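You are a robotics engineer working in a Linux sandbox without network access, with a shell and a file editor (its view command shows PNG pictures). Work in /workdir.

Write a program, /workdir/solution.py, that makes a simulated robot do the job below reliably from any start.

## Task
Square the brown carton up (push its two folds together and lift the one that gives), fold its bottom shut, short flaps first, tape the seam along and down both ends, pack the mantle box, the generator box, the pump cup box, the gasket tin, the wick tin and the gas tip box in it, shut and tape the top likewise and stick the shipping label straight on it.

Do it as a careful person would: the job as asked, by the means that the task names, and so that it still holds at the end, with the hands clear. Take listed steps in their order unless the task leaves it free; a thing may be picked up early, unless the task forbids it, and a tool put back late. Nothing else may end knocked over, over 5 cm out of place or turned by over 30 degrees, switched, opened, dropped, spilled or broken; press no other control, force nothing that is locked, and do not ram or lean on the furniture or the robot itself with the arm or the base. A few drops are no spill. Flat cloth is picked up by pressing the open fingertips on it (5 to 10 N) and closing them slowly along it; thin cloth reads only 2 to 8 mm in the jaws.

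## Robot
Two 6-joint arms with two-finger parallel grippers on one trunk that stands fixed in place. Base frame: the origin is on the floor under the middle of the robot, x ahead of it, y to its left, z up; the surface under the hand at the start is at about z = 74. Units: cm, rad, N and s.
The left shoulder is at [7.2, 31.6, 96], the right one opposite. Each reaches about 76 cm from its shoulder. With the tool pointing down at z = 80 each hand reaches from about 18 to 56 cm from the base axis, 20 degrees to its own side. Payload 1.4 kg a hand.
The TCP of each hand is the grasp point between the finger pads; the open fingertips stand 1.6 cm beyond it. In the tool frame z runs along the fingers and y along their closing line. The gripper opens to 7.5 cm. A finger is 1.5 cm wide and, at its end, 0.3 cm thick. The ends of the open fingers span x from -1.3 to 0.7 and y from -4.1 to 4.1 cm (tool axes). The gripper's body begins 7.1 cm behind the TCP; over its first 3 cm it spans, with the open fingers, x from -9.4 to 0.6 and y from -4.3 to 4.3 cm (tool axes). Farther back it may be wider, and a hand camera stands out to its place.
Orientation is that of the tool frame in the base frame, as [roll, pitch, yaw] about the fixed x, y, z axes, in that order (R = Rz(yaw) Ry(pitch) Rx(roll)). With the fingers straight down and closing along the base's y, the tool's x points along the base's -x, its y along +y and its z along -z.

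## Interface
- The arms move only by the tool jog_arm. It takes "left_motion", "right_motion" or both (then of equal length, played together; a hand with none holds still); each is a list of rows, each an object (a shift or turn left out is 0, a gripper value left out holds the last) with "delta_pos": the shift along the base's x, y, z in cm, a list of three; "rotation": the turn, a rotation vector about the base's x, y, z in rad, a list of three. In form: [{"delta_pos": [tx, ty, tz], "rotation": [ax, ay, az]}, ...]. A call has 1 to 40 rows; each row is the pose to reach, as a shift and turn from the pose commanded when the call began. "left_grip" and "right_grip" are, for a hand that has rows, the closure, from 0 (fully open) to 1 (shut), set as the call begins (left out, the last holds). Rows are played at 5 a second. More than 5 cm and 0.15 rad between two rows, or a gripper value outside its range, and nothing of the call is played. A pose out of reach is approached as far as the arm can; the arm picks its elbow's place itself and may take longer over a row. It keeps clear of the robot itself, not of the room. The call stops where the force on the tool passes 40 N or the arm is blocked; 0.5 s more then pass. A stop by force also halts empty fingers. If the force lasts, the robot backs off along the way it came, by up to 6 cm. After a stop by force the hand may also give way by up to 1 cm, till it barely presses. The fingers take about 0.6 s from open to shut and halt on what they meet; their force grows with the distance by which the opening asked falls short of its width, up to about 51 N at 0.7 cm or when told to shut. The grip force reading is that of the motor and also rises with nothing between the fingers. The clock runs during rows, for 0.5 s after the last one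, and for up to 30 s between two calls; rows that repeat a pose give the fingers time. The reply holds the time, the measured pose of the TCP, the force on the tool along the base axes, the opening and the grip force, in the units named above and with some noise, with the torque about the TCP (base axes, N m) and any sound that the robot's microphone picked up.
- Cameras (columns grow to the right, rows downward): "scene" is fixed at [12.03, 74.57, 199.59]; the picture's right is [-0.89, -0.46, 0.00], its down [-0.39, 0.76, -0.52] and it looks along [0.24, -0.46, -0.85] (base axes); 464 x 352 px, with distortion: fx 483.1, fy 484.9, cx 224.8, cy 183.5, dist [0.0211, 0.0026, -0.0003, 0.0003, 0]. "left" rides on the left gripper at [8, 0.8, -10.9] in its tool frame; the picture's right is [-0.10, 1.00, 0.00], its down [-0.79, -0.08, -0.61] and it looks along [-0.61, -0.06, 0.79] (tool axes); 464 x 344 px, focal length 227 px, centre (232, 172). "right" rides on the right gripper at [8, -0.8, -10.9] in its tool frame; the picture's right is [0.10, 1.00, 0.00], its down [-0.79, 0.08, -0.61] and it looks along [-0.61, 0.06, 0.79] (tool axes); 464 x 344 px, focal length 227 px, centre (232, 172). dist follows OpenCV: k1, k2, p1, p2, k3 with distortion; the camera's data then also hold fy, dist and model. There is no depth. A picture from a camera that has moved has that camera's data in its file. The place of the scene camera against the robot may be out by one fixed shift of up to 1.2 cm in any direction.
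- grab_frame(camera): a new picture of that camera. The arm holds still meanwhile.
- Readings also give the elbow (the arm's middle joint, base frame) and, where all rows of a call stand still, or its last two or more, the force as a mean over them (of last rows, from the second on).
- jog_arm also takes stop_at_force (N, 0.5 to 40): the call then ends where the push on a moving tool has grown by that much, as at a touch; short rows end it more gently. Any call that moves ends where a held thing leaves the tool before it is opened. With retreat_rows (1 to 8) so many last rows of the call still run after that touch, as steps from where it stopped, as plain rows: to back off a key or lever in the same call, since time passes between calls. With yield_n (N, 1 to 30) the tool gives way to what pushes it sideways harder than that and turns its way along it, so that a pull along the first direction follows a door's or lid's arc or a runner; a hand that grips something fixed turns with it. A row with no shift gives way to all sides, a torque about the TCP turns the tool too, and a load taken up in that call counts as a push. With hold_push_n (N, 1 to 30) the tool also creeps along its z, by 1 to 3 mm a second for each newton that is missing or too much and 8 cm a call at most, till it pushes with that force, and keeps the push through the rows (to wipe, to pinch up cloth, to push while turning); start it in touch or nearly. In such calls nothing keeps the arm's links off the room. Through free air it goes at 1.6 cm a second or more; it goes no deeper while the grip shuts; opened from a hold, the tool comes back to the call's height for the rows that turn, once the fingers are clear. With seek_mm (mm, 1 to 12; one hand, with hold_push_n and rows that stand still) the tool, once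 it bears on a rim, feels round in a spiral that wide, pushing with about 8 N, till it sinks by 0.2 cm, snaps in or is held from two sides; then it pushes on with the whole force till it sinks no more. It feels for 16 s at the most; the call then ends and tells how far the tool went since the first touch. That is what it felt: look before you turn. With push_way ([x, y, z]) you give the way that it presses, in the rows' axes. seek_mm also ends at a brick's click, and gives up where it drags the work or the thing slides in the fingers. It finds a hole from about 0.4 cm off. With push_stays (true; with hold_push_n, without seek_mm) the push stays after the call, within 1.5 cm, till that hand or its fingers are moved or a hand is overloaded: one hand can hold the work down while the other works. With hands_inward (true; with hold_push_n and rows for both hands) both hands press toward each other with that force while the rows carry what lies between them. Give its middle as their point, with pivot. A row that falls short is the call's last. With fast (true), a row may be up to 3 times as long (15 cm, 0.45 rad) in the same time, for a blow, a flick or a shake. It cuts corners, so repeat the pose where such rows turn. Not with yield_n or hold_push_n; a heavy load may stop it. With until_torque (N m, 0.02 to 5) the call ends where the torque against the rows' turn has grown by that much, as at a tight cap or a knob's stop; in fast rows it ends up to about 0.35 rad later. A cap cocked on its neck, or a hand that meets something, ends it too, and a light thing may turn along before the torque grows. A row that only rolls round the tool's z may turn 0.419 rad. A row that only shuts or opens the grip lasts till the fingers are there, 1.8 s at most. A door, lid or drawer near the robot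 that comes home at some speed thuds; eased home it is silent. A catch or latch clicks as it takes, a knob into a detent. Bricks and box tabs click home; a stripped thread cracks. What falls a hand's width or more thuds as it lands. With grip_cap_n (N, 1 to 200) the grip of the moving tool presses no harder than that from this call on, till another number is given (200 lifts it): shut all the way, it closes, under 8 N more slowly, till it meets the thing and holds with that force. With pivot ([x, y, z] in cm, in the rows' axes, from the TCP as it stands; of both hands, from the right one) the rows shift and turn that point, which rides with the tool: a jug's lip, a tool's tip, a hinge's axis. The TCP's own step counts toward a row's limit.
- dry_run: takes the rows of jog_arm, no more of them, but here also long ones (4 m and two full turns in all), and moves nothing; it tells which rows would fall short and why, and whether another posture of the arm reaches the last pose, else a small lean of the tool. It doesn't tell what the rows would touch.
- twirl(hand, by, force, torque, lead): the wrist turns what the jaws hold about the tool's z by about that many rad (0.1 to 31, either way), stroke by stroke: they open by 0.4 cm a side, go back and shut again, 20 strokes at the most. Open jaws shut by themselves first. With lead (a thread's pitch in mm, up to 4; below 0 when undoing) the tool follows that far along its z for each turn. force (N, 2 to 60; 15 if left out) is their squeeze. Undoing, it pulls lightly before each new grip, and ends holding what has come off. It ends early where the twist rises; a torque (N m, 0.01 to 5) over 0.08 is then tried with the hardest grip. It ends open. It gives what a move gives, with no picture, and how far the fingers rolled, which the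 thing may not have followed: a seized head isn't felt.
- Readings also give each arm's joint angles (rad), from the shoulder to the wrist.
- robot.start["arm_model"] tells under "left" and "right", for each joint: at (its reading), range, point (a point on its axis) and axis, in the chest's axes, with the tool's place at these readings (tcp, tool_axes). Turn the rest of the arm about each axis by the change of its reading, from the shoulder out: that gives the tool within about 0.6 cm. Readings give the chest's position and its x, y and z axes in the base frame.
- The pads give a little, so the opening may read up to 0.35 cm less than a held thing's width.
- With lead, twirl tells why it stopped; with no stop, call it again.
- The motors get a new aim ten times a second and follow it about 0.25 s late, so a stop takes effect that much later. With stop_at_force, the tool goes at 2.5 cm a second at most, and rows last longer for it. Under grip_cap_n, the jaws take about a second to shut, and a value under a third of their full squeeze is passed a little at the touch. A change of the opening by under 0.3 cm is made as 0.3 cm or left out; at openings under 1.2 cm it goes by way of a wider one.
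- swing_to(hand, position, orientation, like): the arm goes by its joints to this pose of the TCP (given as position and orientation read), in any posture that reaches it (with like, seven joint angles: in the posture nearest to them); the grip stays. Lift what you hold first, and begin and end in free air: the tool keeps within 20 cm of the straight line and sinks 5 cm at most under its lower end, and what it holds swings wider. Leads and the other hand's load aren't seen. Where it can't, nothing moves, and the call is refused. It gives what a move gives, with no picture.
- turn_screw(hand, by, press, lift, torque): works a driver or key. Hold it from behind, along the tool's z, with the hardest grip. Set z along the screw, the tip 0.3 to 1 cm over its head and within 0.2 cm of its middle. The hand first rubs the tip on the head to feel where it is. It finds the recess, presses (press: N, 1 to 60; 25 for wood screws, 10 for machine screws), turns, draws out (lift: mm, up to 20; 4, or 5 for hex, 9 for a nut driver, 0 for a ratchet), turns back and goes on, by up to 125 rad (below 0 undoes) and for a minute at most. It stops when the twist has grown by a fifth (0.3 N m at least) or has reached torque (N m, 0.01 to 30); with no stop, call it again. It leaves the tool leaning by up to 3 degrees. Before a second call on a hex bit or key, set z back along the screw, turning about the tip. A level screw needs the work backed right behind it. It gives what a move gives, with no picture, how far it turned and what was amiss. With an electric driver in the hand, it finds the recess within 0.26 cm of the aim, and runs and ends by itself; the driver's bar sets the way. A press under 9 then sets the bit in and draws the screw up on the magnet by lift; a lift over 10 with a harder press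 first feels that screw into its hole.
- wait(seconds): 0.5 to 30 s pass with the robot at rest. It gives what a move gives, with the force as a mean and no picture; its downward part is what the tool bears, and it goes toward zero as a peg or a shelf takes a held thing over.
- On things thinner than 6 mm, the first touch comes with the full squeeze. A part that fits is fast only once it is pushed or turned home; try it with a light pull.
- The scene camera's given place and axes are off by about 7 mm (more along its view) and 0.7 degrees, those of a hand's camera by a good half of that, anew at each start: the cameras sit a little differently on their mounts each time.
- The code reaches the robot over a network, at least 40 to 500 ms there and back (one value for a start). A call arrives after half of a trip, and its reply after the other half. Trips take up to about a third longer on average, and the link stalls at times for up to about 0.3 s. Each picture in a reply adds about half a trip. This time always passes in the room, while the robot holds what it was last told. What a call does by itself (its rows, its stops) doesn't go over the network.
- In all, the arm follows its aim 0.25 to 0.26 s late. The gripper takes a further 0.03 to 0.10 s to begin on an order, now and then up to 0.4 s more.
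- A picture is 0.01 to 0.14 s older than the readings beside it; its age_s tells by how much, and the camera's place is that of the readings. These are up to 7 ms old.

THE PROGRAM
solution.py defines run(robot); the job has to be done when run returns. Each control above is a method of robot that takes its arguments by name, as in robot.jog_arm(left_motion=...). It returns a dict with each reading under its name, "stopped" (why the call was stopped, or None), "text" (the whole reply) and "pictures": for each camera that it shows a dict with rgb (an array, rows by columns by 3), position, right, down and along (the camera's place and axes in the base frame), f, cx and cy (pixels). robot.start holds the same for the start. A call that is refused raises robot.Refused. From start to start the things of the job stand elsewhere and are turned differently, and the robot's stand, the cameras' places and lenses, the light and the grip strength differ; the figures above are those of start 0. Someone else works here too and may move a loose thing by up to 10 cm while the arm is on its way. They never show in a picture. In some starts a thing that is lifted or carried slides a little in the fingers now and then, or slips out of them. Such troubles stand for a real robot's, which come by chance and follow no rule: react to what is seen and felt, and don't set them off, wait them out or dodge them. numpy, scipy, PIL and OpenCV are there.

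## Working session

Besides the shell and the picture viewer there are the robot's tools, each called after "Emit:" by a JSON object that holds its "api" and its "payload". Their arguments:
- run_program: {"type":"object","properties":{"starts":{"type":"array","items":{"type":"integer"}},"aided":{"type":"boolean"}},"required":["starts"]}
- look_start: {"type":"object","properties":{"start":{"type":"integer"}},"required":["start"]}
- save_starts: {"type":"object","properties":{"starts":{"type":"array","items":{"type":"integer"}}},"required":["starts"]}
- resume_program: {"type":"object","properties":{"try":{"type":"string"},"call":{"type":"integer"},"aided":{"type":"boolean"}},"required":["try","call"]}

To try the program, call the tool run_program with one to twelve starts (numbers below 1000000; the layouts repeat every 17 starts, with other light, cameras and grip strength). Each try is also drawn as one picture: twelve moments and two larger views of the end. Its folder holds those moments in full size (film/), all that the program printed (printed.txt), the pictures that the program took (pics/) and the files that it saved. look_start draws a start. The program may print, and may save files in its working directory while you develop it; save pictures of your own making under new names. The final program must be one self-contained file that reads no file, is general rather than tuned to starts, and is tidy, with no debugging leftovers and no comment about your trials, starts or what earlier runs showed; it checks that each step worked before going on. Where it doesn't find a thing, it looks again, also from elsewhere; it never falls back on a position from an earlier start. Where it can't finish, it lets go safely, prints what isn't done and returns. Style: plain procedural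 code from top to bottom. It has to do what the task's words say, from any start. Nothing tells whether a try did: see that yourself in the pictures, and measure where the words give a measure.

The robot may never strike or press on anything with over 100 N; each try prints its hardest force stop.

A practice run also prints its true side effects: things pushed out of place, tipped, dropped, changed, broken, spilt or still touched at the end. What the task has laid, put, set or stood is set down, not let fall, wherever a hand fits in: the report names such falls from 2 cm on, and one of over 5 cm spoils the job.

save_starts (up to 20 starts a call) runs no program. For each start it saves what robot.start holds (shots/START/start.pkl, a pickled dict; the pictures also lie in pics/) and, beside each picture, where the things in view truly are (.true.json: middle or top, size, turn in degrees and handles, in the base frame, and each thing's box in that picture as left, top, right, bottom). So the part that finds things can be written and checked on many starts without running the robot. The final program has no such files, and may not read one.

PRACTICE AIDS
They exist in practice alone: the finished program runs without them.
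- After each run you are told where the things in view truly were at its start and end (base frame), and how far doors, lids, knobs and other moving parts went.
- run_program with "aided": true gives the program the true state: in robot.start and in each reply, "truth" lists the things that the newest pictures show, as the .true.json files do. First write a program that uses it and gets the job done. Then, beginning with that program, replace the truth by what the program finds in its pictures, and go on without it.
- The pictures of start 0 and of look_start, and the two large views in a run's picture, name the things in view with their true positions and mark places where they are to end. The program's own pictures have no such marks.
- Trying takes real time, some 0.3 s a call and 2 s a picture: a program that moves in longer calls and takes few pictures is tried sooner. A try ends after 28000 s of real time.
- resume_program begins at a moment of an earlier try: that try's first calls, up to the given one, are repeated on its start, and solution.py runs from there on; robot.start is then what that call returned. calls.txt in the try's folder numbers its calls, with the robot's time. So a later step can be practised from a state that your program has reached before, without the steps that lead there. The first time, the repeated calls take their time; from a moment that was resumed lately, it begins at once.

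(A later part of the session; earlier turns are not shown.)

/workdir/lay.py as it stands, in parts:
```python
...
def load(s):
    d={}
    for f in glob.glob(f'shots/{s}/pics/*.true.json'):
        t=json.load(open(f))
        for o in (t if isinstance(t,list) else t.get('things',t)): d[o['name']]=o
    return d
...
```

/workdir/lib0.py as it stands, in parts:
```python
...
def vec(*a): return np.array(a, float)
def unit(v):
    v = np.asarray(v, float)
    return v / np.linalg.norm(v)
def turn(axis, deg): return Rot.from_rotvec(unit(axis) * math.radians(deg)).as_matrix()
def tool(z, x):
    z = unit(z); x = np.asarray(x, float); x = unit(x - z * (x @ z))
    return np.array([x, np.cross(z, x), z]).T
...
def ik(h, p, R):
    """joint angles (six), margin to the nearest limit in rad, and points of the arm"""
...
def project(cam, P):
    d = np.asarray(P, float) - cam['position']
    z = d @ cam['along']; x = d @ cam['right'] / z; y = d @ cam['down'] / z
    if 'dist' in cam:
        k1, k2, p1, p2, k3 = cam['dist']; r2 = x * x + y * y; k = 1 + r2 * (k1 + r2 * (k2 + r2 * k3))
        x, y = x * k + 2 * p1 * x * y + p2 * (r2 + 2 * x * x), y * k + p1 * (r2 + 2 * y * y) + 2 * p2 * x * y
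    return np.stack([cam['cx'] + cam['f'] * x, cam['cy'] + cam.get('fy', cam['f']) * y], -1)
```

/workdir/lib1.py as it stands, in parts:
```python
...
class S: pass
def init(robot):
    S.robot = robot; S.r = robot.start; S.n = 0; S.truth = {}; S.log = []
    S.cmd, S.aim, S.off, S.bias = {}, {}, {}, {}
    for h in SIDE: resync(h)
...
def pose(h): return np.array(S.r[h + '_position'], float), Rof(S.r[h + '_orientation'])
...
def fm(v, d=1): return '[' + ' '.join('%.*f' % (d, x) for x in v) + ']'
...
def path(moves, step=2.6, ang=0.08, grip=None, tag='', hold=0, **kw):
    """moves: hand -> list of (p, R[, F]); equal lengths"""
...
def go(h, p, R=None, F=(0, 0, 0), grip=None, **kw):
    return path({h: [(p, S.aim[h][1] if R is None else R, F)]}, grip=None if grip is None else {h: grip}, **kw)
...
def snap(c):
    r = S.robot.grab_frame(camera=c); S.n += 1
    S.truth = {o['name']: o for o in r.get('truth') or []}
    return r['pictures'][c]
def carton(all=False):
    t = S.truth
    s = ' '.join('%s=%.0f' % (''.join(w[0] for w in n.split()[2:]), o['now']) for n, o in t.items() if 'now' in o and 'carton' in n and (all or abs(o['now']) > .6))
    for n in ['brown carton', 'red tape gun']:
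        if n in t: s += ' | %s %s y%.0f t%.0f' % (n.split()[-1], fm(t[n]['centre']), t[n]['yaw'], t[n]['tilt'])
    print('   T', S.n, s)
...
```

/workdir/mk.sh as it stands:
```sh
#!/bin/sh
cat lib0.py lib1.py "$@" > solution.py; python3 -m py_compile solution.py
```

Emit:
{"api": "resume_program", "payload": {"try": "runs/039_start1", "call": 44, "aided": true}}

```text
start 1: the program crashed; ended at 83 s after 2 calls; force stops 6, the hardest at 40 N; side effects: or carton back bottom is still touched; picture: runs/040_start1/film.png
truly, at the start (base frame, cm): brown carton middle [51.4, 10.1, 74.2], turned -88.0 degrees; mantle box middle [43.4, 39.2, 76.7], turned 67.0 degrees; brown carton inside top [46.9, 9.9, 81.8], turned -88.0 degrees; generator box middle [63.7, 32.1, 76.4], turned 68.0 degrees; pump cup box middle [47.1, 49.1, 76.6], turned 72.0 degrees; gasket tin middle [53.0, 35.1, 76.4], turned 67.0 degrees; wick tin middle [56.9, 45.4, 76.8], turned 72.0 degrees; gas tip box middle [67.6, 42.4, 76.5], turned 72.0 degrees; shipping label middle [54.4, -39.9, 82.7], turned -89.0 degrees; brown carton back bottom flap middle [43.0, -5.2, 75.1], turned to 0.0 degrees (shut 90.0, open 0.0); brown carton front bottom flap middle [42.5, 9.8, 74.2], turned to 0.0 degrees (shut 90.0, open 0.0); brown carton left bottom flap middle [42.8, 13.3, 74.8], turned to 0.0 degrees (shut 90.0, open 0.0); brown carton back wall middle [51.9, -4.9, 75.1], turned to 178.0 degrees (shut 90.0, open 0.0); brown carton left wall middle [51.3, 13.6, 74.8], turned to 2.0 degrees (shut 90.0, open 0.0); brown carton back top flap middle [60.7, -4.7, 75.1], turned to 0.0 degrees (shut 90.0, open 0.0); red tape gun middle [53.5, -24.4, 78.1], turned 1.0 degrees
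truly, at the end (base frame, cm): brown carton middle [48.7, -6.7, 84.5], turned -110.0 degrees; mantle box middle [43.4, 39.2, 76.7], turned 67.0 degrees; brown carton inside top [46.9, 1.5, 87.4], turned -110.0 degrees; generator box middle [63.7, 32.1, 76.4], turned 68.0 degrees; pump cup box middle [47.1, 49.1, 76.6], turned 72.0 degrees; gasket tin middle [53.0, 35.1, 76.4], turned 67.0 degrees; wick tin middle [56.9, 45.4, 76.8], turned 72.0 degrees; gas tip box middle [67.6, 42.4, 76.5], turned 72.0 degrees; shipping label middle [54.4, -39.9, 82.7], turned -89.0 degrees; brown carton back bottom flap middle [45.9, 11.3, 84.8], turned to -8.6 degrees (shut 90.0, open 0.0); brown carton back wall middle [54.0, 7.7, 84.6], turned to 67.9 degrees (shut 90.0, open 0.0); brown carton right bottom flap middle [41.9, -0.4, 95.0], turned to -1.2 degrees (shut 90.0, open 0.0); brown carton left bottom flap middle [44.8, 7.4, 74.3], turned to 1.3 degrees (shut 90.0, open 0.0); brown carton front bottom flap middle [40.3, -3.6, 84.5], turned to -0.0 degrees (shut 90.0, open 0.0); brown carton right wall middle [49.9, -3.3, 94.9], turned to 112.1 degrees (shut 90.0, open 0.0); brown carton back top flap middle [62.3, 4.7, 84.6], turned to -1.2 degrees (shut 90.0, open 0.0)
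truly, parts that move: brown carton back bottom flap turns from 90 (shut) to 0 (open) degrees: 0 at the start, -25.5 to 2.1 on the way, -8.6 at the end; brown carton front bottom flap turns from 90 (shut) to 0 (open) degrees: 0 at the start, 0 to 0 on the way, -0 at the end; brown carton left bottom flap turns from 90 (shut) to 0 (open) degrees: 0 at the start, 0 to 2 on the way, 1.3 at the end; brown carton back wall turns from 90 (shut) to 0 (open) degrees: 178 at the start, 45 to 178 on the way, 67.9 at the end; brown carton left wall turns from 90 (shut) to 0 (open) degrees: 2 at the start, 2 to 135.1 on the way, 112.1 at the end; brown carton back top flap turns from 90 (shut) to 0 (open) degrees: 0 at the start, -1.2 to 0 on the way, -1.2 at the end; brown carton right bottom flap turns from 90 (shut) to 0 (open) degrees: -1.4 at the start, -1.5 to -1.2 on the way, -1.2 at the end; brown carton right wall turns from 90 (shut) to 0 (open) degrees: 112.1 at the start, 112.1 to 112.1 on the way, 112.1 at the end
1  l p[43.2 10.7 86.0] e[-0.4 -0.0 -0.3] a[-1 1 0] F[2 -1 1] w2.97  
   T 2 bbf=-9 bw=68 rbf=-1 lbf=1 rw=112 lw=112 | carton [48.7 -6.7 84.5] y-110 t68
Traceback (most recent call last):
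  File "solution.py", line 174, in run
    go('left',p-4*R[:,2],R,step=1); snap('scene');carton()
    ~~^^^^^^^^^^^^^^^^^^^^^^^^^^^^
  File "solution.py", line 129, in go
    return path({h: [(p, S.aim[h][1] if R is None else R, F)]}, grip=None if grip is None else {h: grip}, **kw)
  File "solution.py", line 115, in path
    if m < -.03: raise RuntimeError('IK %s %s %s %s' % (h, tag, fm(p), fm(q, 2)))
                 ^^^^^^^^^^^^^^^^^^^^^^^^^^^^^^^^^^^^^^^^^^^^^^^^^^^^^^^^^^^^^^^^
RuntimeError: IK left  [40.3 12.9 86.9] [0.46 0.44 2.87 -1.58 1.44 -0.46]
```

```bash
cd /workdir; cat > e8.py <<'E'
def run(robot):
    init(robot)
    p,R=pose('left')
    go('left',p,R,grip=.3,hold=4); snap('scene');carton()
    go('left',p-4*R[:,2]-1.5*Z,turn(np.cross(Z,R[:,2]),12)@R,step=1); snap('scene');carton()
    for t in (5,20):
        robot.wait(seconds=t); snap('scene');carton()
E
./mk.sh e8.py
```

```text
(no output)
```

Emit:
{"api": "resume_program", "payload": {"try": "runs/039_start1", "call": 44, "aided": true}}

```text
start 1: the program ran to its end; ended at 112 s after 8 calls; force stops 0; side effects: or carton back bottom is still touched; picture: runs/041_start1/film.png
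truly, at the start (base frame, cm): brown carton middle [51.4, 10.1, 74.2], turned -88.0 degrees; mantle box middle [43.4, 39.2, 76.7], turned 67.0 degrees; brown carton inside top [46.9, 9.9, 81.8], turned -88.0 degrees; generator box middle [63.7, 32.1, 76.4], turned 68.0 degrees; pump cup box middle [47.1, 49.1, 76.6], turned 72.0 degrees; gasket tin middle [53.0, 35.1, 76.4], turned 67.0 degrees; wick tin middle [56.9, 45.4, 76.8], turned 72.0 degrees; gas tip box middle [67.6, 42.4, 76.5], turned 72.0 degrees; shipping label middle [54.4, -39.9, 82.7], turned -89.0 degrees; brown carton back bottom flap middle [43.0, -5.2, 75.1], turned to 0.0 degrees (shut 90.0, open 0.0); brown carton front bottom flap middle [42.5, 9.8, 74.2], turned to 0.0 degrees (shut 90.0, open 0.0); brown carton left bottom flap middle [42.8, 13.3, 74.8], turned to 0.0 degrees (shut 90.0, open 0.0); brown carton back wall middle [51.9, -4.9, 75.1], turned to 178.0 degrees (shut 90.0, open 0.0); brown carton left wall middle [51.3, 13.6, 74.8], turned to 2.0 degrees (shut 90.0, open 0.0); brown carton back top flap middle [60.7, -4.7, 75.1], turned to 0.0 degrees (shut 90.0, open 0.0); red tape gun middle [53.5, -24.4, 78.1], turned 1.0 degrees
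truly, at the end (base frame, cm): brown carton middle [49.6, -5.1, 85.1], turned -104.0 degrees; mantle box middle [43.4, 39.2, 76.7], turned 67.0 degrees; brown carton inside top [47.1, 3.2, 86.7], turned -104.0 degrees; generator box middle [63.7, 32.1, 76.4], turned 68.0 degrees; pump cup box middle [47.1, 49.1, 76.6], turned 72.0 degrees; gasket tin middle [53.0, 35.1, 76.4], turned 67.0 degrees; wick tin middle [56.9, 45.4, 76.8], turned 72.0 degrees; gas tip box middle [67.6, 42.4, 76.5], turned 72.0 degrees; shipping label middle [54.4, -39.9, 82.7], turned -89.0 degrees; brown carton back bottom flap middle [44.8, 12.4, 85.2], turned to -8.3 degrees (shut 90.0, open 0.0); brown carton right bottom flap middle [42.6, 2.0, 96.1], turned to -1.2 degrees (shut 90.0, open 0.0); brown carton back wall middle [53.3, 9.8, 85.1], turned to 77.5 degrees (shut 90.0, open 0.0); brown carton left bottom flap middle [43.8, 6.7, 74.3], turned to 1.2 degrees (shut 90.0, open 0.0); brown carton front bottom flap middle [41.0, -3.0, 85.1], turned to -0.0 degrees (shut 90.0, open 0.0); brown carton right wall middle [50.9, 0.0, 96.0], turned to 102.5 degrees (shut 90.0, open 0.0); brown carton left wall middle [52.0, 4.7, 74.2], turned to 102.5 degrees (shut 90.0, open 0.0)
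truly, parts that move: brown carton back bottom flap turns from 90 (shut) to 0 (open) degrees: 0 at the start, -16 to 0 on the way, -8.3 at the end; brown carton front bottom flap turns from 90 (shut) to 0 (open) degrees: 0 at the start, 0 to 0 on the way, -0 at the end; brown carton left bottom flap turns from 90 (shut) to 0 (open) degrees: 0 at the start, 0 to 1.3 on the way, 1.2 at the end; brown carton back wall turns from 90 (shut) to 0 (open) degrees: 178 at the start, 61.1 to 178 on the way, 77.5 at the end; brown carton left wall turns from 90 (shut) to 0 (open) degrees: 2 at the start, 2 to 118.9 on the way, 102.5 at the end; brown carton back top flap turns from 90 (shut) to 0 (open) degrees: 0 at the start, 0 to 0 on the way, 0 at the end; brown carton right bottom flap turns from 90 (shut) to 0 (open) degrees: -1.2 at the start, -1.2 to -1.2 on the way, -1.2 at the end; brown carton right wall turns from 90 (shut) to 0 (open) degrees: 118.9 at the start, 102.5 to 118.9 on the way, 102.5 at the end
1  l p[43.2 10.7 86.0] e[-0.4 -0.0 -0.3] a[-1 1 0] F[2 -1 1] w5.26  
   T 2 bbf=-9 bw=72 rbf=-1 lbf=1 rw=108 lw=108 | carton [49.0 -6.0 84.8] y-110 t73
3  l p[39.9 12.6 86.0] e[-0.4 -0.4 0.7] a[-3 -0 0] F[1 -2 -3] w5.26  
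   T 4 bbf=-8 rbf=-1 bw=77 lbf=1 rw=103 lw=103 | carton [49.6 -5.2 85.1] y-104 t77
   T 5 bbf=-8 rbf=-1 bw=77 lbf=1 rw=103 lw=103 | carton [49.6 -5.1 85.1] y-104 t77
   T 6 bbf=-8 rbf=-1 bw=78 lbf=1 rw=102 lw=102 | carton [49.6 -5.1 85.1] y-104 t77
```

```bash
cd /workdir; cat > e8.py <<'E'
def run(robot):
    init(robot)
    p,R=pose('left')
    R2=turn(np.cross(Z,R[:,2]),25)@R
    path({'left':[(p+vec(-3,0,0),turn(np.cross(Z,R[:,2]),10)@R),(p+vec(-4,6,3),R2),(p+vec(-2,16,10),R2)]},step=1); snap('scene');carton()
    for t in (20,):
        robot.wait(seconds=t); snap('scene');carton()
    o=S.truth['brown carton right bottom flap']; print(o)
    a=unit(o['axis']); pv=np.array(o['pivot']); d=unit(np.array(o['centre'])-pv+.175*Z*0); d=unit(d*[1,1,0])
    print(fm(a),fm(d),fm(pv))
    R=tool(-Z-.45*d,d)
    def at(t,r=5.2):
        t=math.radians(t); return pv+r*(d*math.cos(t)-Z*math.sin(t))+.5*Z-1.6*R[:,2]
    path({'right':[(at(0)+6*Z,R),(at(0)+2*Z,R)]},grip={'right':1},tag='#')
    for t in (0,15,30,45):
        go('right',at(t),R,step=.4,tag=str(t)); snap('scene');carton()
    go('right',at(0)+2*Z,R,step=.6);snap('scene');carton()
E
./mk.sh e8.py; tail -6 runs/041_start1/calls.txt
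```

```text
47 84.3 s jog_arm
48 84.6 s grab_frame
49 90.4 s wait
50 90.6 s grab_frame
51 111.5 s wait
52 111.7 s grab_frame
```

Emit:
{"api": "resume_program", "payload": {"try": "runs/041_start1", "call": 47, "aided": true}}

```text
start 1: the program crashed; ended at 111 s after 4 calls; force stops 0; side effects: none; picture: runs/042_start1/film.png
truly, at the start (base frame, cm): brown carton middle [51.4, 10.1, 74.2], turned -88.0 degrees; mantle box middle [43.4, 39.2, 76.7], turned 67.0 degrees; brown carton inside top [46.9, 9.9, 81.8], turned -88.0 degrees; generator box middle [63.7, 32.1, 76.4], turned 68.0 degrees; pump cup box middle [47.1, 49.1, 76.6], turned 72.0 degrees; gasket tin middle [53.0, 35.1, 76.4], turned 67.0 degrees; wick tin middle [56.9, 45.4, 76.8], turned 72.0 degrees; gas tip box middle [67.6, 42.4, 76.5], turned 72.0 degrees; shipping label middle [54.4, -39.9, 82.7], turned -89.0 degrees; brown carton back bottom flap middle [43.0, -5.2, 75.1], turned to 0.0 degrees (shut 90.0, open 0.0); brown carton front bottom flap middle [42.5, 9.8, 74.2], turned to 0.0 degrees (shut 90.0, open 0.0); brown carton left bottom flap middle [42.8, 13.3, 74.8], turned to 0.0 degrees (shut 90.0, open 0.0); brown carton back wall middle [51.9, -4.9, 75.1], turned to 178.0 degrees (shut 90.0, open 0.0); brown carton left wall middle [51.3, 13.6, 74.8], turned to 2.0 degrees (shut 90.0, open 0.0); brown carton back top flap middle [60.7, -4.7, 75.1], turned to 0.0 degrees (shut 90.0, open 0.0); red tape gun middle [53.5, -24.4, 78.1], turned 1.0 degrees
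truly, at the end (base frame, cm): brown carton middle [50.1, -3.2, 85.4], turned -100.0 degrees; mantle box middle [43.4, 39.2, 76.7], turned 67.0 degrees; generator box middle [63.7, 32.1, 76.4], turned 68.0 degrees; pump cup box middle [47.1, 49.1, 76.6], turned 72.0 degrees; gasket tin middle [53.0, 35.1, 76.4], turned 67.0 degrees; wick tin middle [56.9, 45.4, 76.8], turned 72.0 degrees; gas tip box middle [67.6, 42.4, 76.5], turned 72.0 degrees; shipping label middle [54.4, -39.9, 82.7], turned -89.0 degrees; brown carton back bottom flap middle [44.3, 14.0, 85.4], turned to -8.3 degrees (shut 90.0, open 0.0); brown carton right bottom flap middle [43.1, 5.5, 96.6], turned to -1.2 degrees (shut 90.0, open 0.0); brown carton back wall middle [52.9, 11.9, 85.3], turned to 87.8 degrees (shut 90.0, open 0.0); red tape gun middle [53.5, -24.4, 78.1], turned 1.0 degrees; label feeder middle [57.0, -39.9, 78.9], turned -89.0 degrees; packing tool board middle [54.8, -31.4, 74.6], turned -89.0 degrees; brown carton right wall middle [51.4, 3.9, 96.5], turned to 92.2 degrees (shut 90.0, open 0.0); order board middle [55.4, 40.0, 74.6], turned 69.0 degrees
truly, parts that move: brown carton back bottom flap turns from 90 (shut) to 0 (open) degrees: 0 at the start, -16 to 0 on the way, -8.3 at the end; brown carton front bottom flap turns from 90 (shut) to 0 (open) degrees: 0 at the start, 0 to 0 on the way, -0 at the end; brown carton left bottom flap turns from 90 (shut) to 0 (open) degrees: 0 at the start, 0 to 1.3 on the way, 1.3 at the end; brown carton back wall turns from 90 (shut) to 0 (open) degrees: 178 at the start, 61.1 to 178 on the way, 87.8 at the end; brown carton left wall turns from 90 (shut) to 0 (open) degrees: 2 at the start, 2 to 118.9 on the way, 102.8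 at the end; brown carton back top flap turns from 90 (shut) to 0 (open) degrees: 0 at the start, 0 to 0 on the way, 0 at the end; brown carton right bottom flap turns from 90 (shut) to 0 (open) degrees: -1.2 at the start, -1.2 to -1.2 on the way, -1.2 at the end; brown carton right wall turns from 90 (shut) to 0 (open) degrees: 118.9 at the start, 92.2 to 118.9 on the way, 92.2 at the end
1  l p[37.6 28.8 95.7] e[-0.3 0.2 -0.4] a[1 1 -0] F[-0 -3 0] w5.26  
   T 2 bbf=-8 rbf=-1 bw=88 rw=92 | carton [50.1 -3.2 85.4] y-100 t88 | gun [53.5 -24.4 78.1] y1 t0
   T 3 bbf=-8 rbf=-1 bw=88 rw=92 | carton [50.1 -3.2 85.4] y-100 t88 | gun [53.5 -24.4 78.1] y1 t0
{'name': 'brown carton right bottom flap', 'centre': [43.1, 5.5, 96.6], 'handles': [[39.7, 3.6, 96.7]], 'moves': 'turns', 'axis': [-0.18, -0.98, 0.0], 'pivot': [46.8, 4.8, 96.5], 'now': -1.2, 'shut_open': [90.0, 0.0]}
[-0.2 -1.0 0.0] [-1.0 0.2 0.0] [46.8 4.8 96.5]
Traceback (most recent call last):
  File "solution.py", line 183, in run
    path({'right':[(at(0)+6*Z,R),(at(0)+2*Z,R)]},grip={'right':1},tag='#')
    ~~~~^^^^^^^^^^^^^^^^^^^^^^^^^^^^^^^^^^^^^^^^^^^^^^^^^^^^^^^^^^^^^^^^^^
  File "solution.py", line 115, in path
    if m < -.03: raise RuntimeError('IK %s %s %s %s' % (h, tag, fm(p), fm(q, 2)))
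                 ^^^^^^^^^^^^^^^^^^^^^^^^^^^^^^^^^^^^^^^^^^^^^^^^^^^^^^^^^^^^^^^^
RuntimeError: IK right # [40.9 0.9 103.8] [0.77 0.91 0.24 1.74 1.89 0.89]
```

```bash
cd /workdir
cat > e8.py <<'E'
def run(robot):
    init(robot)
    snap('scene')
    o=S.truth['brown carton right bottom flap']
    a=unit(o['axis']); pv=np.array(o['pivot']); d=unit((np.array(o['centre'])-pv)*[1,1,0])
    R=tool(-Z-.9*d+.4*Y,d)
    def at(t,r=5.2):
        t=math.radians(t); return pv+r*(d*math.cos(t)-Z*math.sin(t))+.35*(Z*math.cos(t)+d*math.sin(t))-1.6*R[:,2]
    path({'right':[(at(0)+6*Z,R),(at(0)+2*Z,R)]},grip={'right':1},tag='#')
    for ts in ((0,15,30),(45,60),(75,90)):
        for t in ts:
            path({'right':[(at(t-7),R),(at(t),R)]},step=.4,tag=str(t)); snap('scene');carton()
        go('right',at(t/3,6)+3*d+1*Z,R,step=.6,tag='#');snap('scene');carton()
        go('right',at(0)+1*Z,R,step=1.6,tag='#')
        path({'right':[(at(x),R) for x in range(0,t,10)]},step=.6,tag='#')
E
./mk.sh e8.py
```

```text
(no output)
```

Emit:
{"api": "resume_program", "payload": {"try": "runs/042_start1", "call": 48, "aided": true}}

```text
start 1: the program ran to its end; ended at 133 s after 28 calls; force stops 0; side effects: none; picture: runs/043_start1/film.png
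truly, at the start (base frame, cm): brown carton middle [51.4, 10.1, 74.2], turned -88.0 degrees; mantle box middle [43.4, 39.2, 76.7], turned 67.0 degrees; brown carton inside top [46.9, 9.9, 81.8], turned -88.0 degrees; generator box middle [63.7, 32.1, 76.4], turned 68.0 degrees; pump cup box middle [47.1, 49.1, 76.6], turned 72.0 degrees; gasket tin middle [53.0, 35.1, 76.4], turned 67.0 degrees; wick tin middle [56.9, 45.4, 76.8], turned 72.0 degrees; gas tip box middle [67.6, 42.4, 76.5], turned 72.0 degrees; shipping label middle [54.4, -39.9, 82.7], turned -89.0 degrees; brown carton back bottom flap middle [43.0, -5.2, 75.1], turned to 0.0 degrees (shut 90.0, open 0.0); brown carton front bottom flap middle [42.5, 9.8, 74.2], turned to 0.0 degrees (shut 90.0, open 0.0); brown carton left bottom flap middle [42.8, 13.3, 74.8], turned to 0.0 degrees (shut 90.0, open 0.0); brown carton back wall middle [51.9, -4.9, 75.1], turned to 178.0 degrees (shut 90.0, open 0.0); brown carton left wall middle [51.3, 13.6, 74.8], turned to 2.0 degrees (shut 90.0, open 0.0); brown carton back top flap middle [60.7, -4.7, 75.1], turned to 0.0 degrees (shut 90.0, open 0.0); red tape gun middle [53.5, -24.4, 78.1], turned 1.0 degrees
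truly, at the end (base frame, cm): brown carton middle [59.4, -2.5, 85.2], turned 96.0 degrees; mantle box middle [43.4, 39.2, 76.7], turned 67.0 degrees; brown carton inside top [54.2, 4.5, 83.6], turned 96.0 degrees; generator box middle [63.7, 32.1, 76.4], turned 68.0 degrees; pump cup box middle [47.1, 49.1, 76.6], turned 72.0 degrees; gasket tin middle [53.0, 35.1, 76.4], turned 67.0 degrees; wick tin middle [56.9, 45.4, 76.8], turned 72.0 degrees; gas tip box middle [67.6, 42.4, 76.5], turned 72.0 degrees; shipping label middle [54.4, -39.9, 82.7], turned -89.0 degrees; brown carton right bottom flap middle [50.0, 6.5, 95.4], turned to 10.2 degrees (shut 90.0, open 0.0); brown carton back bottom flap middle [49.1, 12.4, 85.0], turned to -8.3 degrees (shut 90.0, open 0.0); brown carton front bottom flap middle [50.6, -3.4, 85.2], turned to -0.0 degrees (shut 90.0, open 0.0); brown carton right wall middle [58.4, 7.4, 96.1], turned to 78.2 degrees (shut 90.0, open 0.0); brown carton back wall middle [57.9, 12.8, 85.1], turned to 101.8 degrees (shut 90.0, open 0.0); brown carton left bottom flap middle [50.4, 2.1, 74.2], turned to 1.0 degrees (shut 90.0, open 0.0); brown carton right top flap middle [66.9, 8.2, 96.0], turned to 0.9 degrees (shut 90.0, open 0.0)
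truly, parts that move: brown carton back bottom flap turns from 90 (shut) to 0 (open) degrees: 0 at the start, -16 to 0 on the way, -8.3 at the end; brown carton front bottom flap turns from 90 (shut) to 0 (open) degrees: 0 at the start, 0 to 0 on the way, -0 at the end; brown carton left bottom flap turns from 90 (shut) to 0 (open) degrees: 0 at the start, 0 to 1.3 on the way, 1 at the end; brown carton back wall turns from 90 (shut) to 0 (open) degrees: 178 at the start, 61.1 to 178 on the way, 101.8 at the end; brown carton left wall turns from 90 (shut) to 0 (open) degrees: 2 at the start, 2 to 118.9 on the way, 102.8 at the end; brown carton back top flap turns from 90 (shut) to 0 (open) degrees: 0 at the start, 0 to 0 on the way, 0 at the end; brown carton right bottom flap turns from 90 (shut) to 0 (open) degrees: -1.2 at the start, -1.2 to 25.6 on the way, 10.2 at the end; brown carton right wall turns from 90 (shut) to 0 (open) degrees: 118.9 at the start, 78.2 to 118.9 on the way, 78.2 at the end
3 0 r p[40.6 5.6 98.3] e[-0.1 0.1 0.3] a[0 -0 -0] F[2 1 2] w0.00  
   T 4 rbf=2 rw=92 bbf=-8 bw=88 rtf=1 lbf=1 ftf=1 | carton [50.1 -3.2 85.4] y-101 t88
5 15 r p[41.0 5.9 97.6] e[0.3 0.4 0.9] a[2 -1 -0] F[-1 0 6] w0.00  
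   T 6 rbf=8 rw=91 bbf=-8 bw=89 rtf=1 lbf=1 ftf=1 | carton [50.3 -3.0 85.4] y-101 t89
7 30 r p[41.3 6.5 97.1] e[0.2 1.1 1.7] a[3 -2 0] F[-3 0 4] w0.00  
   T 8 rbf=12 rw=89 bbf=-8 bw=91 rtf=1 lbf=1 ftf=1 | carton [50.5 -2.7 85.4] y80 t91
   T 10 rbf=2 rw=91 bbf=-8 bw=89 rtf=1 lbf=1 ftf=1 | carton [50.8 -3.1 85.4] y-100 t89
13 45 r p[42.2 6.8 96.4] e[0.3 1.5 2.1] a[4 -2 1] F[-1 2 6] w0.00  
   T 14 rbf=16 rw=86 bbf=-8 bw=94 rtf=1 lbf=1 | carton [52.1 -2.5 85.4] y81 t94
15 60 r p[43.2 6.5 95.4] e[0.3 1.5 2.0] a[4 -2 1] F[-4 -3 4] w0.00  
   T 16 rbf=26 rw=86 bbf=-8 bw=94 rtf=1 lbf=1 | carton [52.7 -2.7 85.4] y81 t94
   T 18 rbf=10 bbf=-8 rw=89 bw=91 lbf=1 rtf=1 | carton [53.3 -3.3 85.4] y80 t91
21 75 r p[43.9 4.8 92.6] e[-0.2 -0.0 -0.1] a[-0 0 -0] F[-5 -2 -0] w0.00  
   T 22 rbf=10 bbf=-8 rw=80 bw=100 lbf=1 rtf=1 | carton [57.7 -2.7 85.2] y93 t100
23 90 r p[45.2 4.6 92.5] e[-0.2 0.0 -0.0] a[-0 0 -0] F[-4 -4 -1] w0.00  
   T 24 rbf=10 bbf=-8 rw=78 bw=102 lbf=1 rtf=1 | carton [59.4 -2.5 85.2] y95 t102
   T 26 rbf=10 bbf=-8 rw=78 bw=102 lbf=1 rtf=1 | carton [59.4 -2.5 85.2] y96 t102
```

```bash
cd /workdir
cat > warp.py <<'E'
import sys,json,cv2,numpy as np
exec(open('lib0.py').read())
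def cam(f):
    j=json.load(open(f[:-4]+'.json'))
    c={k:(np.array(v) if isinstance(v,list) else v) for k,v in j.items()}
    c['rgb']=cv2.imread(f); return c
def top(c,z,x0,x1,y0,y1,k=16):
    xs,ys=np.meshgrid(np.arange(x0,x1,1/k),np.arange(y1,y0,-1/k))
    uv=project(c,np.stack([xs,ys,np.full_like(xs,z)],-1)).astype('float32')
    im=cv2.remap(c['rgb'],uv[...,0],uv[...,1],cv2.INTER_CUBIC)
    for x in range(x0,x1,2): cv2.line(im,((x-x0)*k,0),((x-x0)*k,6),(0,255,0)); cv2.putText(im,str(x),((x-x0)*k,18),0,.35,(0,255,0))
    for y in range(y1,y0,-2): cv2.line(im,(0,(y1-y)*k),(6,(y1-y)*k),(0,255,0)); cv2.putText(im,str(y),(8,(y1-y)*k+4),0,.35,(0,255,0))
    return im
E
python3 -c "
from warp import *
print(open('runs/004_start0/pics/024_right.json').read()[:400])
T=[top(cam(f'runs/004_start0/pics/{f}_right.png'),80.9,28,68,-36,-14,20) for f in ('022','024','031','018')]
cv2.imwrite('v/m.png',np.vstack([np.hstack(T[:2]),np.hstack(T[2:])]))"
```

```text
{"position": [49.17, -16.86, 98.15], "right": [0.9943, 0.1071, -0.0085], "down": [0.0902, -0.7893, 0.6074], "along": [0.0583, -0.6047, -0.7943], "f": 227.2, "cx": 232.0, "cy": 172.0, "age_s": 0.044}
```

View /workdir/v/m.png

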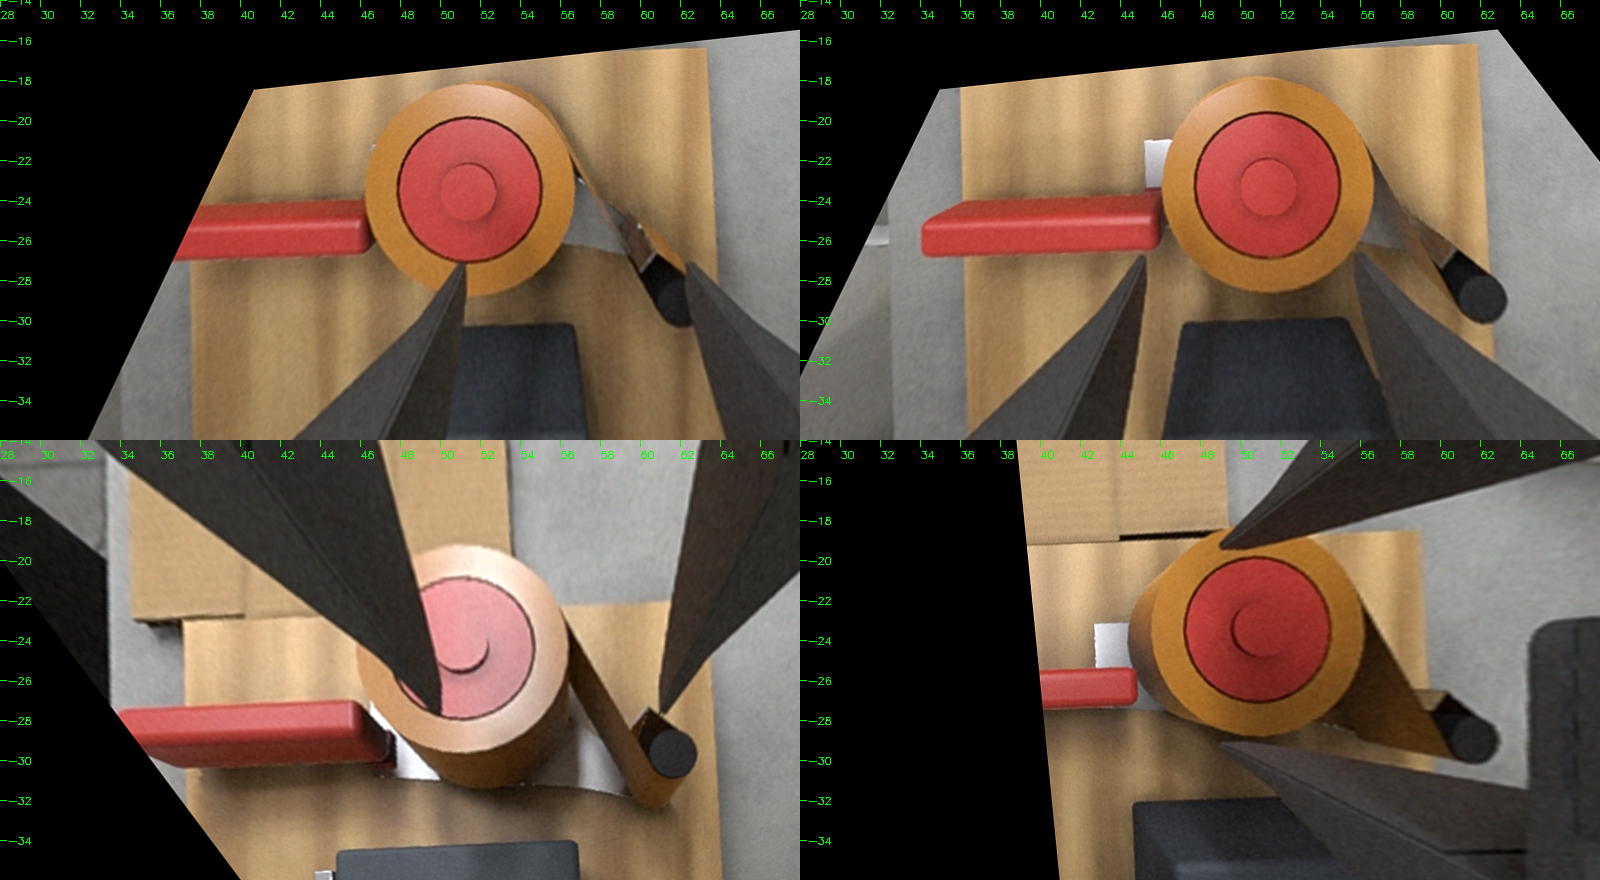

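```bash
cd /workdir
cat > an5.py <<'E'
exec(open('lib0.py').read())
def gunpose(roller,d,lam,sig,a):
    # d: travel direction; lam: handle leans toward d
    l=math.radians(lam); f=-Z*math.cos(l)-d*math.sin(l); t=-d*math.cos(l)+Z*math.sin(l); s=np.cross(f,t)
    g=math.radians(sig)
    return roller-a*f+2.8*t, tool(f*math.sin(g)-s*math.cos(g),-f*math.cos(g)-s*math.sin(g))
def keys(c,phi,top):
    d=-turn(Z,phi)@X; c=vec(*c,top)
    return d,[(c-12.6*d-5.5*Z,(5,12)),(c-12.6*d-2.5*Z,(5,22)),(c-12.4*d+.8*Z,(10,45)),(c-6*d+1.2*Z,(10,60)),(c+1.2*Z,(10,60)),(c+11*d+1.2*Z,(20,60)),(c+12.6*d-5.5*Z,(45,60)),(c+12.6*d-5.5*Z,(15,22))]
if __name__=='__main__':
  for sig in (10,25,40):
   for phi in (-15,0,15):
    for c in [(45,0),(45,-8),(48,0),(48,-8),(45,6)]:
        out=[]
        for top in (92.4,84.9):
            d,K=keys(c,phi,top)
            ms=[max(ik('right',*gunpose(r,d,l,sig,19.5))[1] for l in np.linspace(*ls,6)) for r,ls in K]
            out.append('%5.2f@%d'%(min(ms),np.argmin(ms)))
        print(sig,phi,c,*out,end=' | ')
    print()
E
python3 an5.py
```

```text
10 -15 (45, 0) -0.61@7 -0.61@7 | 10 -15 (45, -8) -0.54@7 -0.54@7 | 10 -15 (48, 0) -0.59@7 -0.59@7 | 10 -15 (48, -8) -0.52@7 -0.52@7 | 10 -15 (45, 6) -0.65@0 -0.65@0 | 
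10 0 (45, 0) -0.46@7 -0.46@7 | 10 0 (45, -8) -0.18@7 -0.18@7 | 10 0 (48, 0) -0.43@7 -0.43@7 | 10 0 (48, -8) -0.14@7 -0.14@7 | 10 0 (45, 6) -0.53@7 -0.53@7 | 
10 15 (45, 0) -0.31@0 -0.14@0 | 10 15 (45, -8) -0.67@0 -0.51@0 | 10 15 (48, 0) -0.65@0 -0.48@0 | 10 15 (48, -8) -0.98@0 -0.83@0 | 10 15 (45, 6) -0.23@0 -0.23@7 | 
25 -15 (45, 0) -0.54@7 -0.54@7 | 25 -15 (45, -8) -0.41@7 -0.41@7 | 25 -15 (48, 0) -0.50@7 -0.50@7 | 25 -15 (48, -8) -0.37@7 -0.37@7 | 25 -15 (45, 6) -0.60@7 -0.60@7 | 
25 0 (45, 0) -0.26@7 -0.26@7 | 25 0 (45, -8)  0.07@7 -0.08@6 | 25 0 (48, 0) -0.21@7 -0.21@7 | 25 0 (48, -8) -0.05@0  0.02@6 | 25 0 (45, 6) -0.37@7 -0.37@7 | 
25 15 (45, 0) -0.44@0 -0.21@0 | 25 15 (45, -8) -0.49@0 -0.26@0 | 25 15 (48, 0) -0.73@0 -0.51@0 | 25 15 (48, -8) -0.78@0 -0.56@0 | 25 15 (45, 6) -0.49@0 -0.27@0 | 
40 -15 (45, 0) -0.54@7 -0.54@7 | 40 -15 (45, -8) -0.38@7 -0.38@7 | 40 -15 (48, 0) -0.49@7 -0.49@7 | 40 -15 (48, -8) -0.33@7 -0.33@7 | 40 -15 (45, 6) -0.61@7 -0.61@7 | 
40 0 (45, 0) -0.19@7 -0.19@7 | 40 0 (45, -8)  0.06@6  0.00@6 | 40 0 (48, 0) -0.24@0 -0.14@7 | 40 0 (48, -8) -0.20@0  0.06@6 | 40 0 (45, 6) -0.32@7 -0.32@7 | 
40 15 (45, 0) -0.53@0 -0.25@0 | 40 15 (45, -8) -0.48@0 -0.18@0 | 40 15 (48, 0) -0.81@0 -0.53@0 | 40 15 (48, -8) -0.75@0 -0.47@0 | 40 15 (45, 6) -0.65@0 -0.38@0 | 
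```

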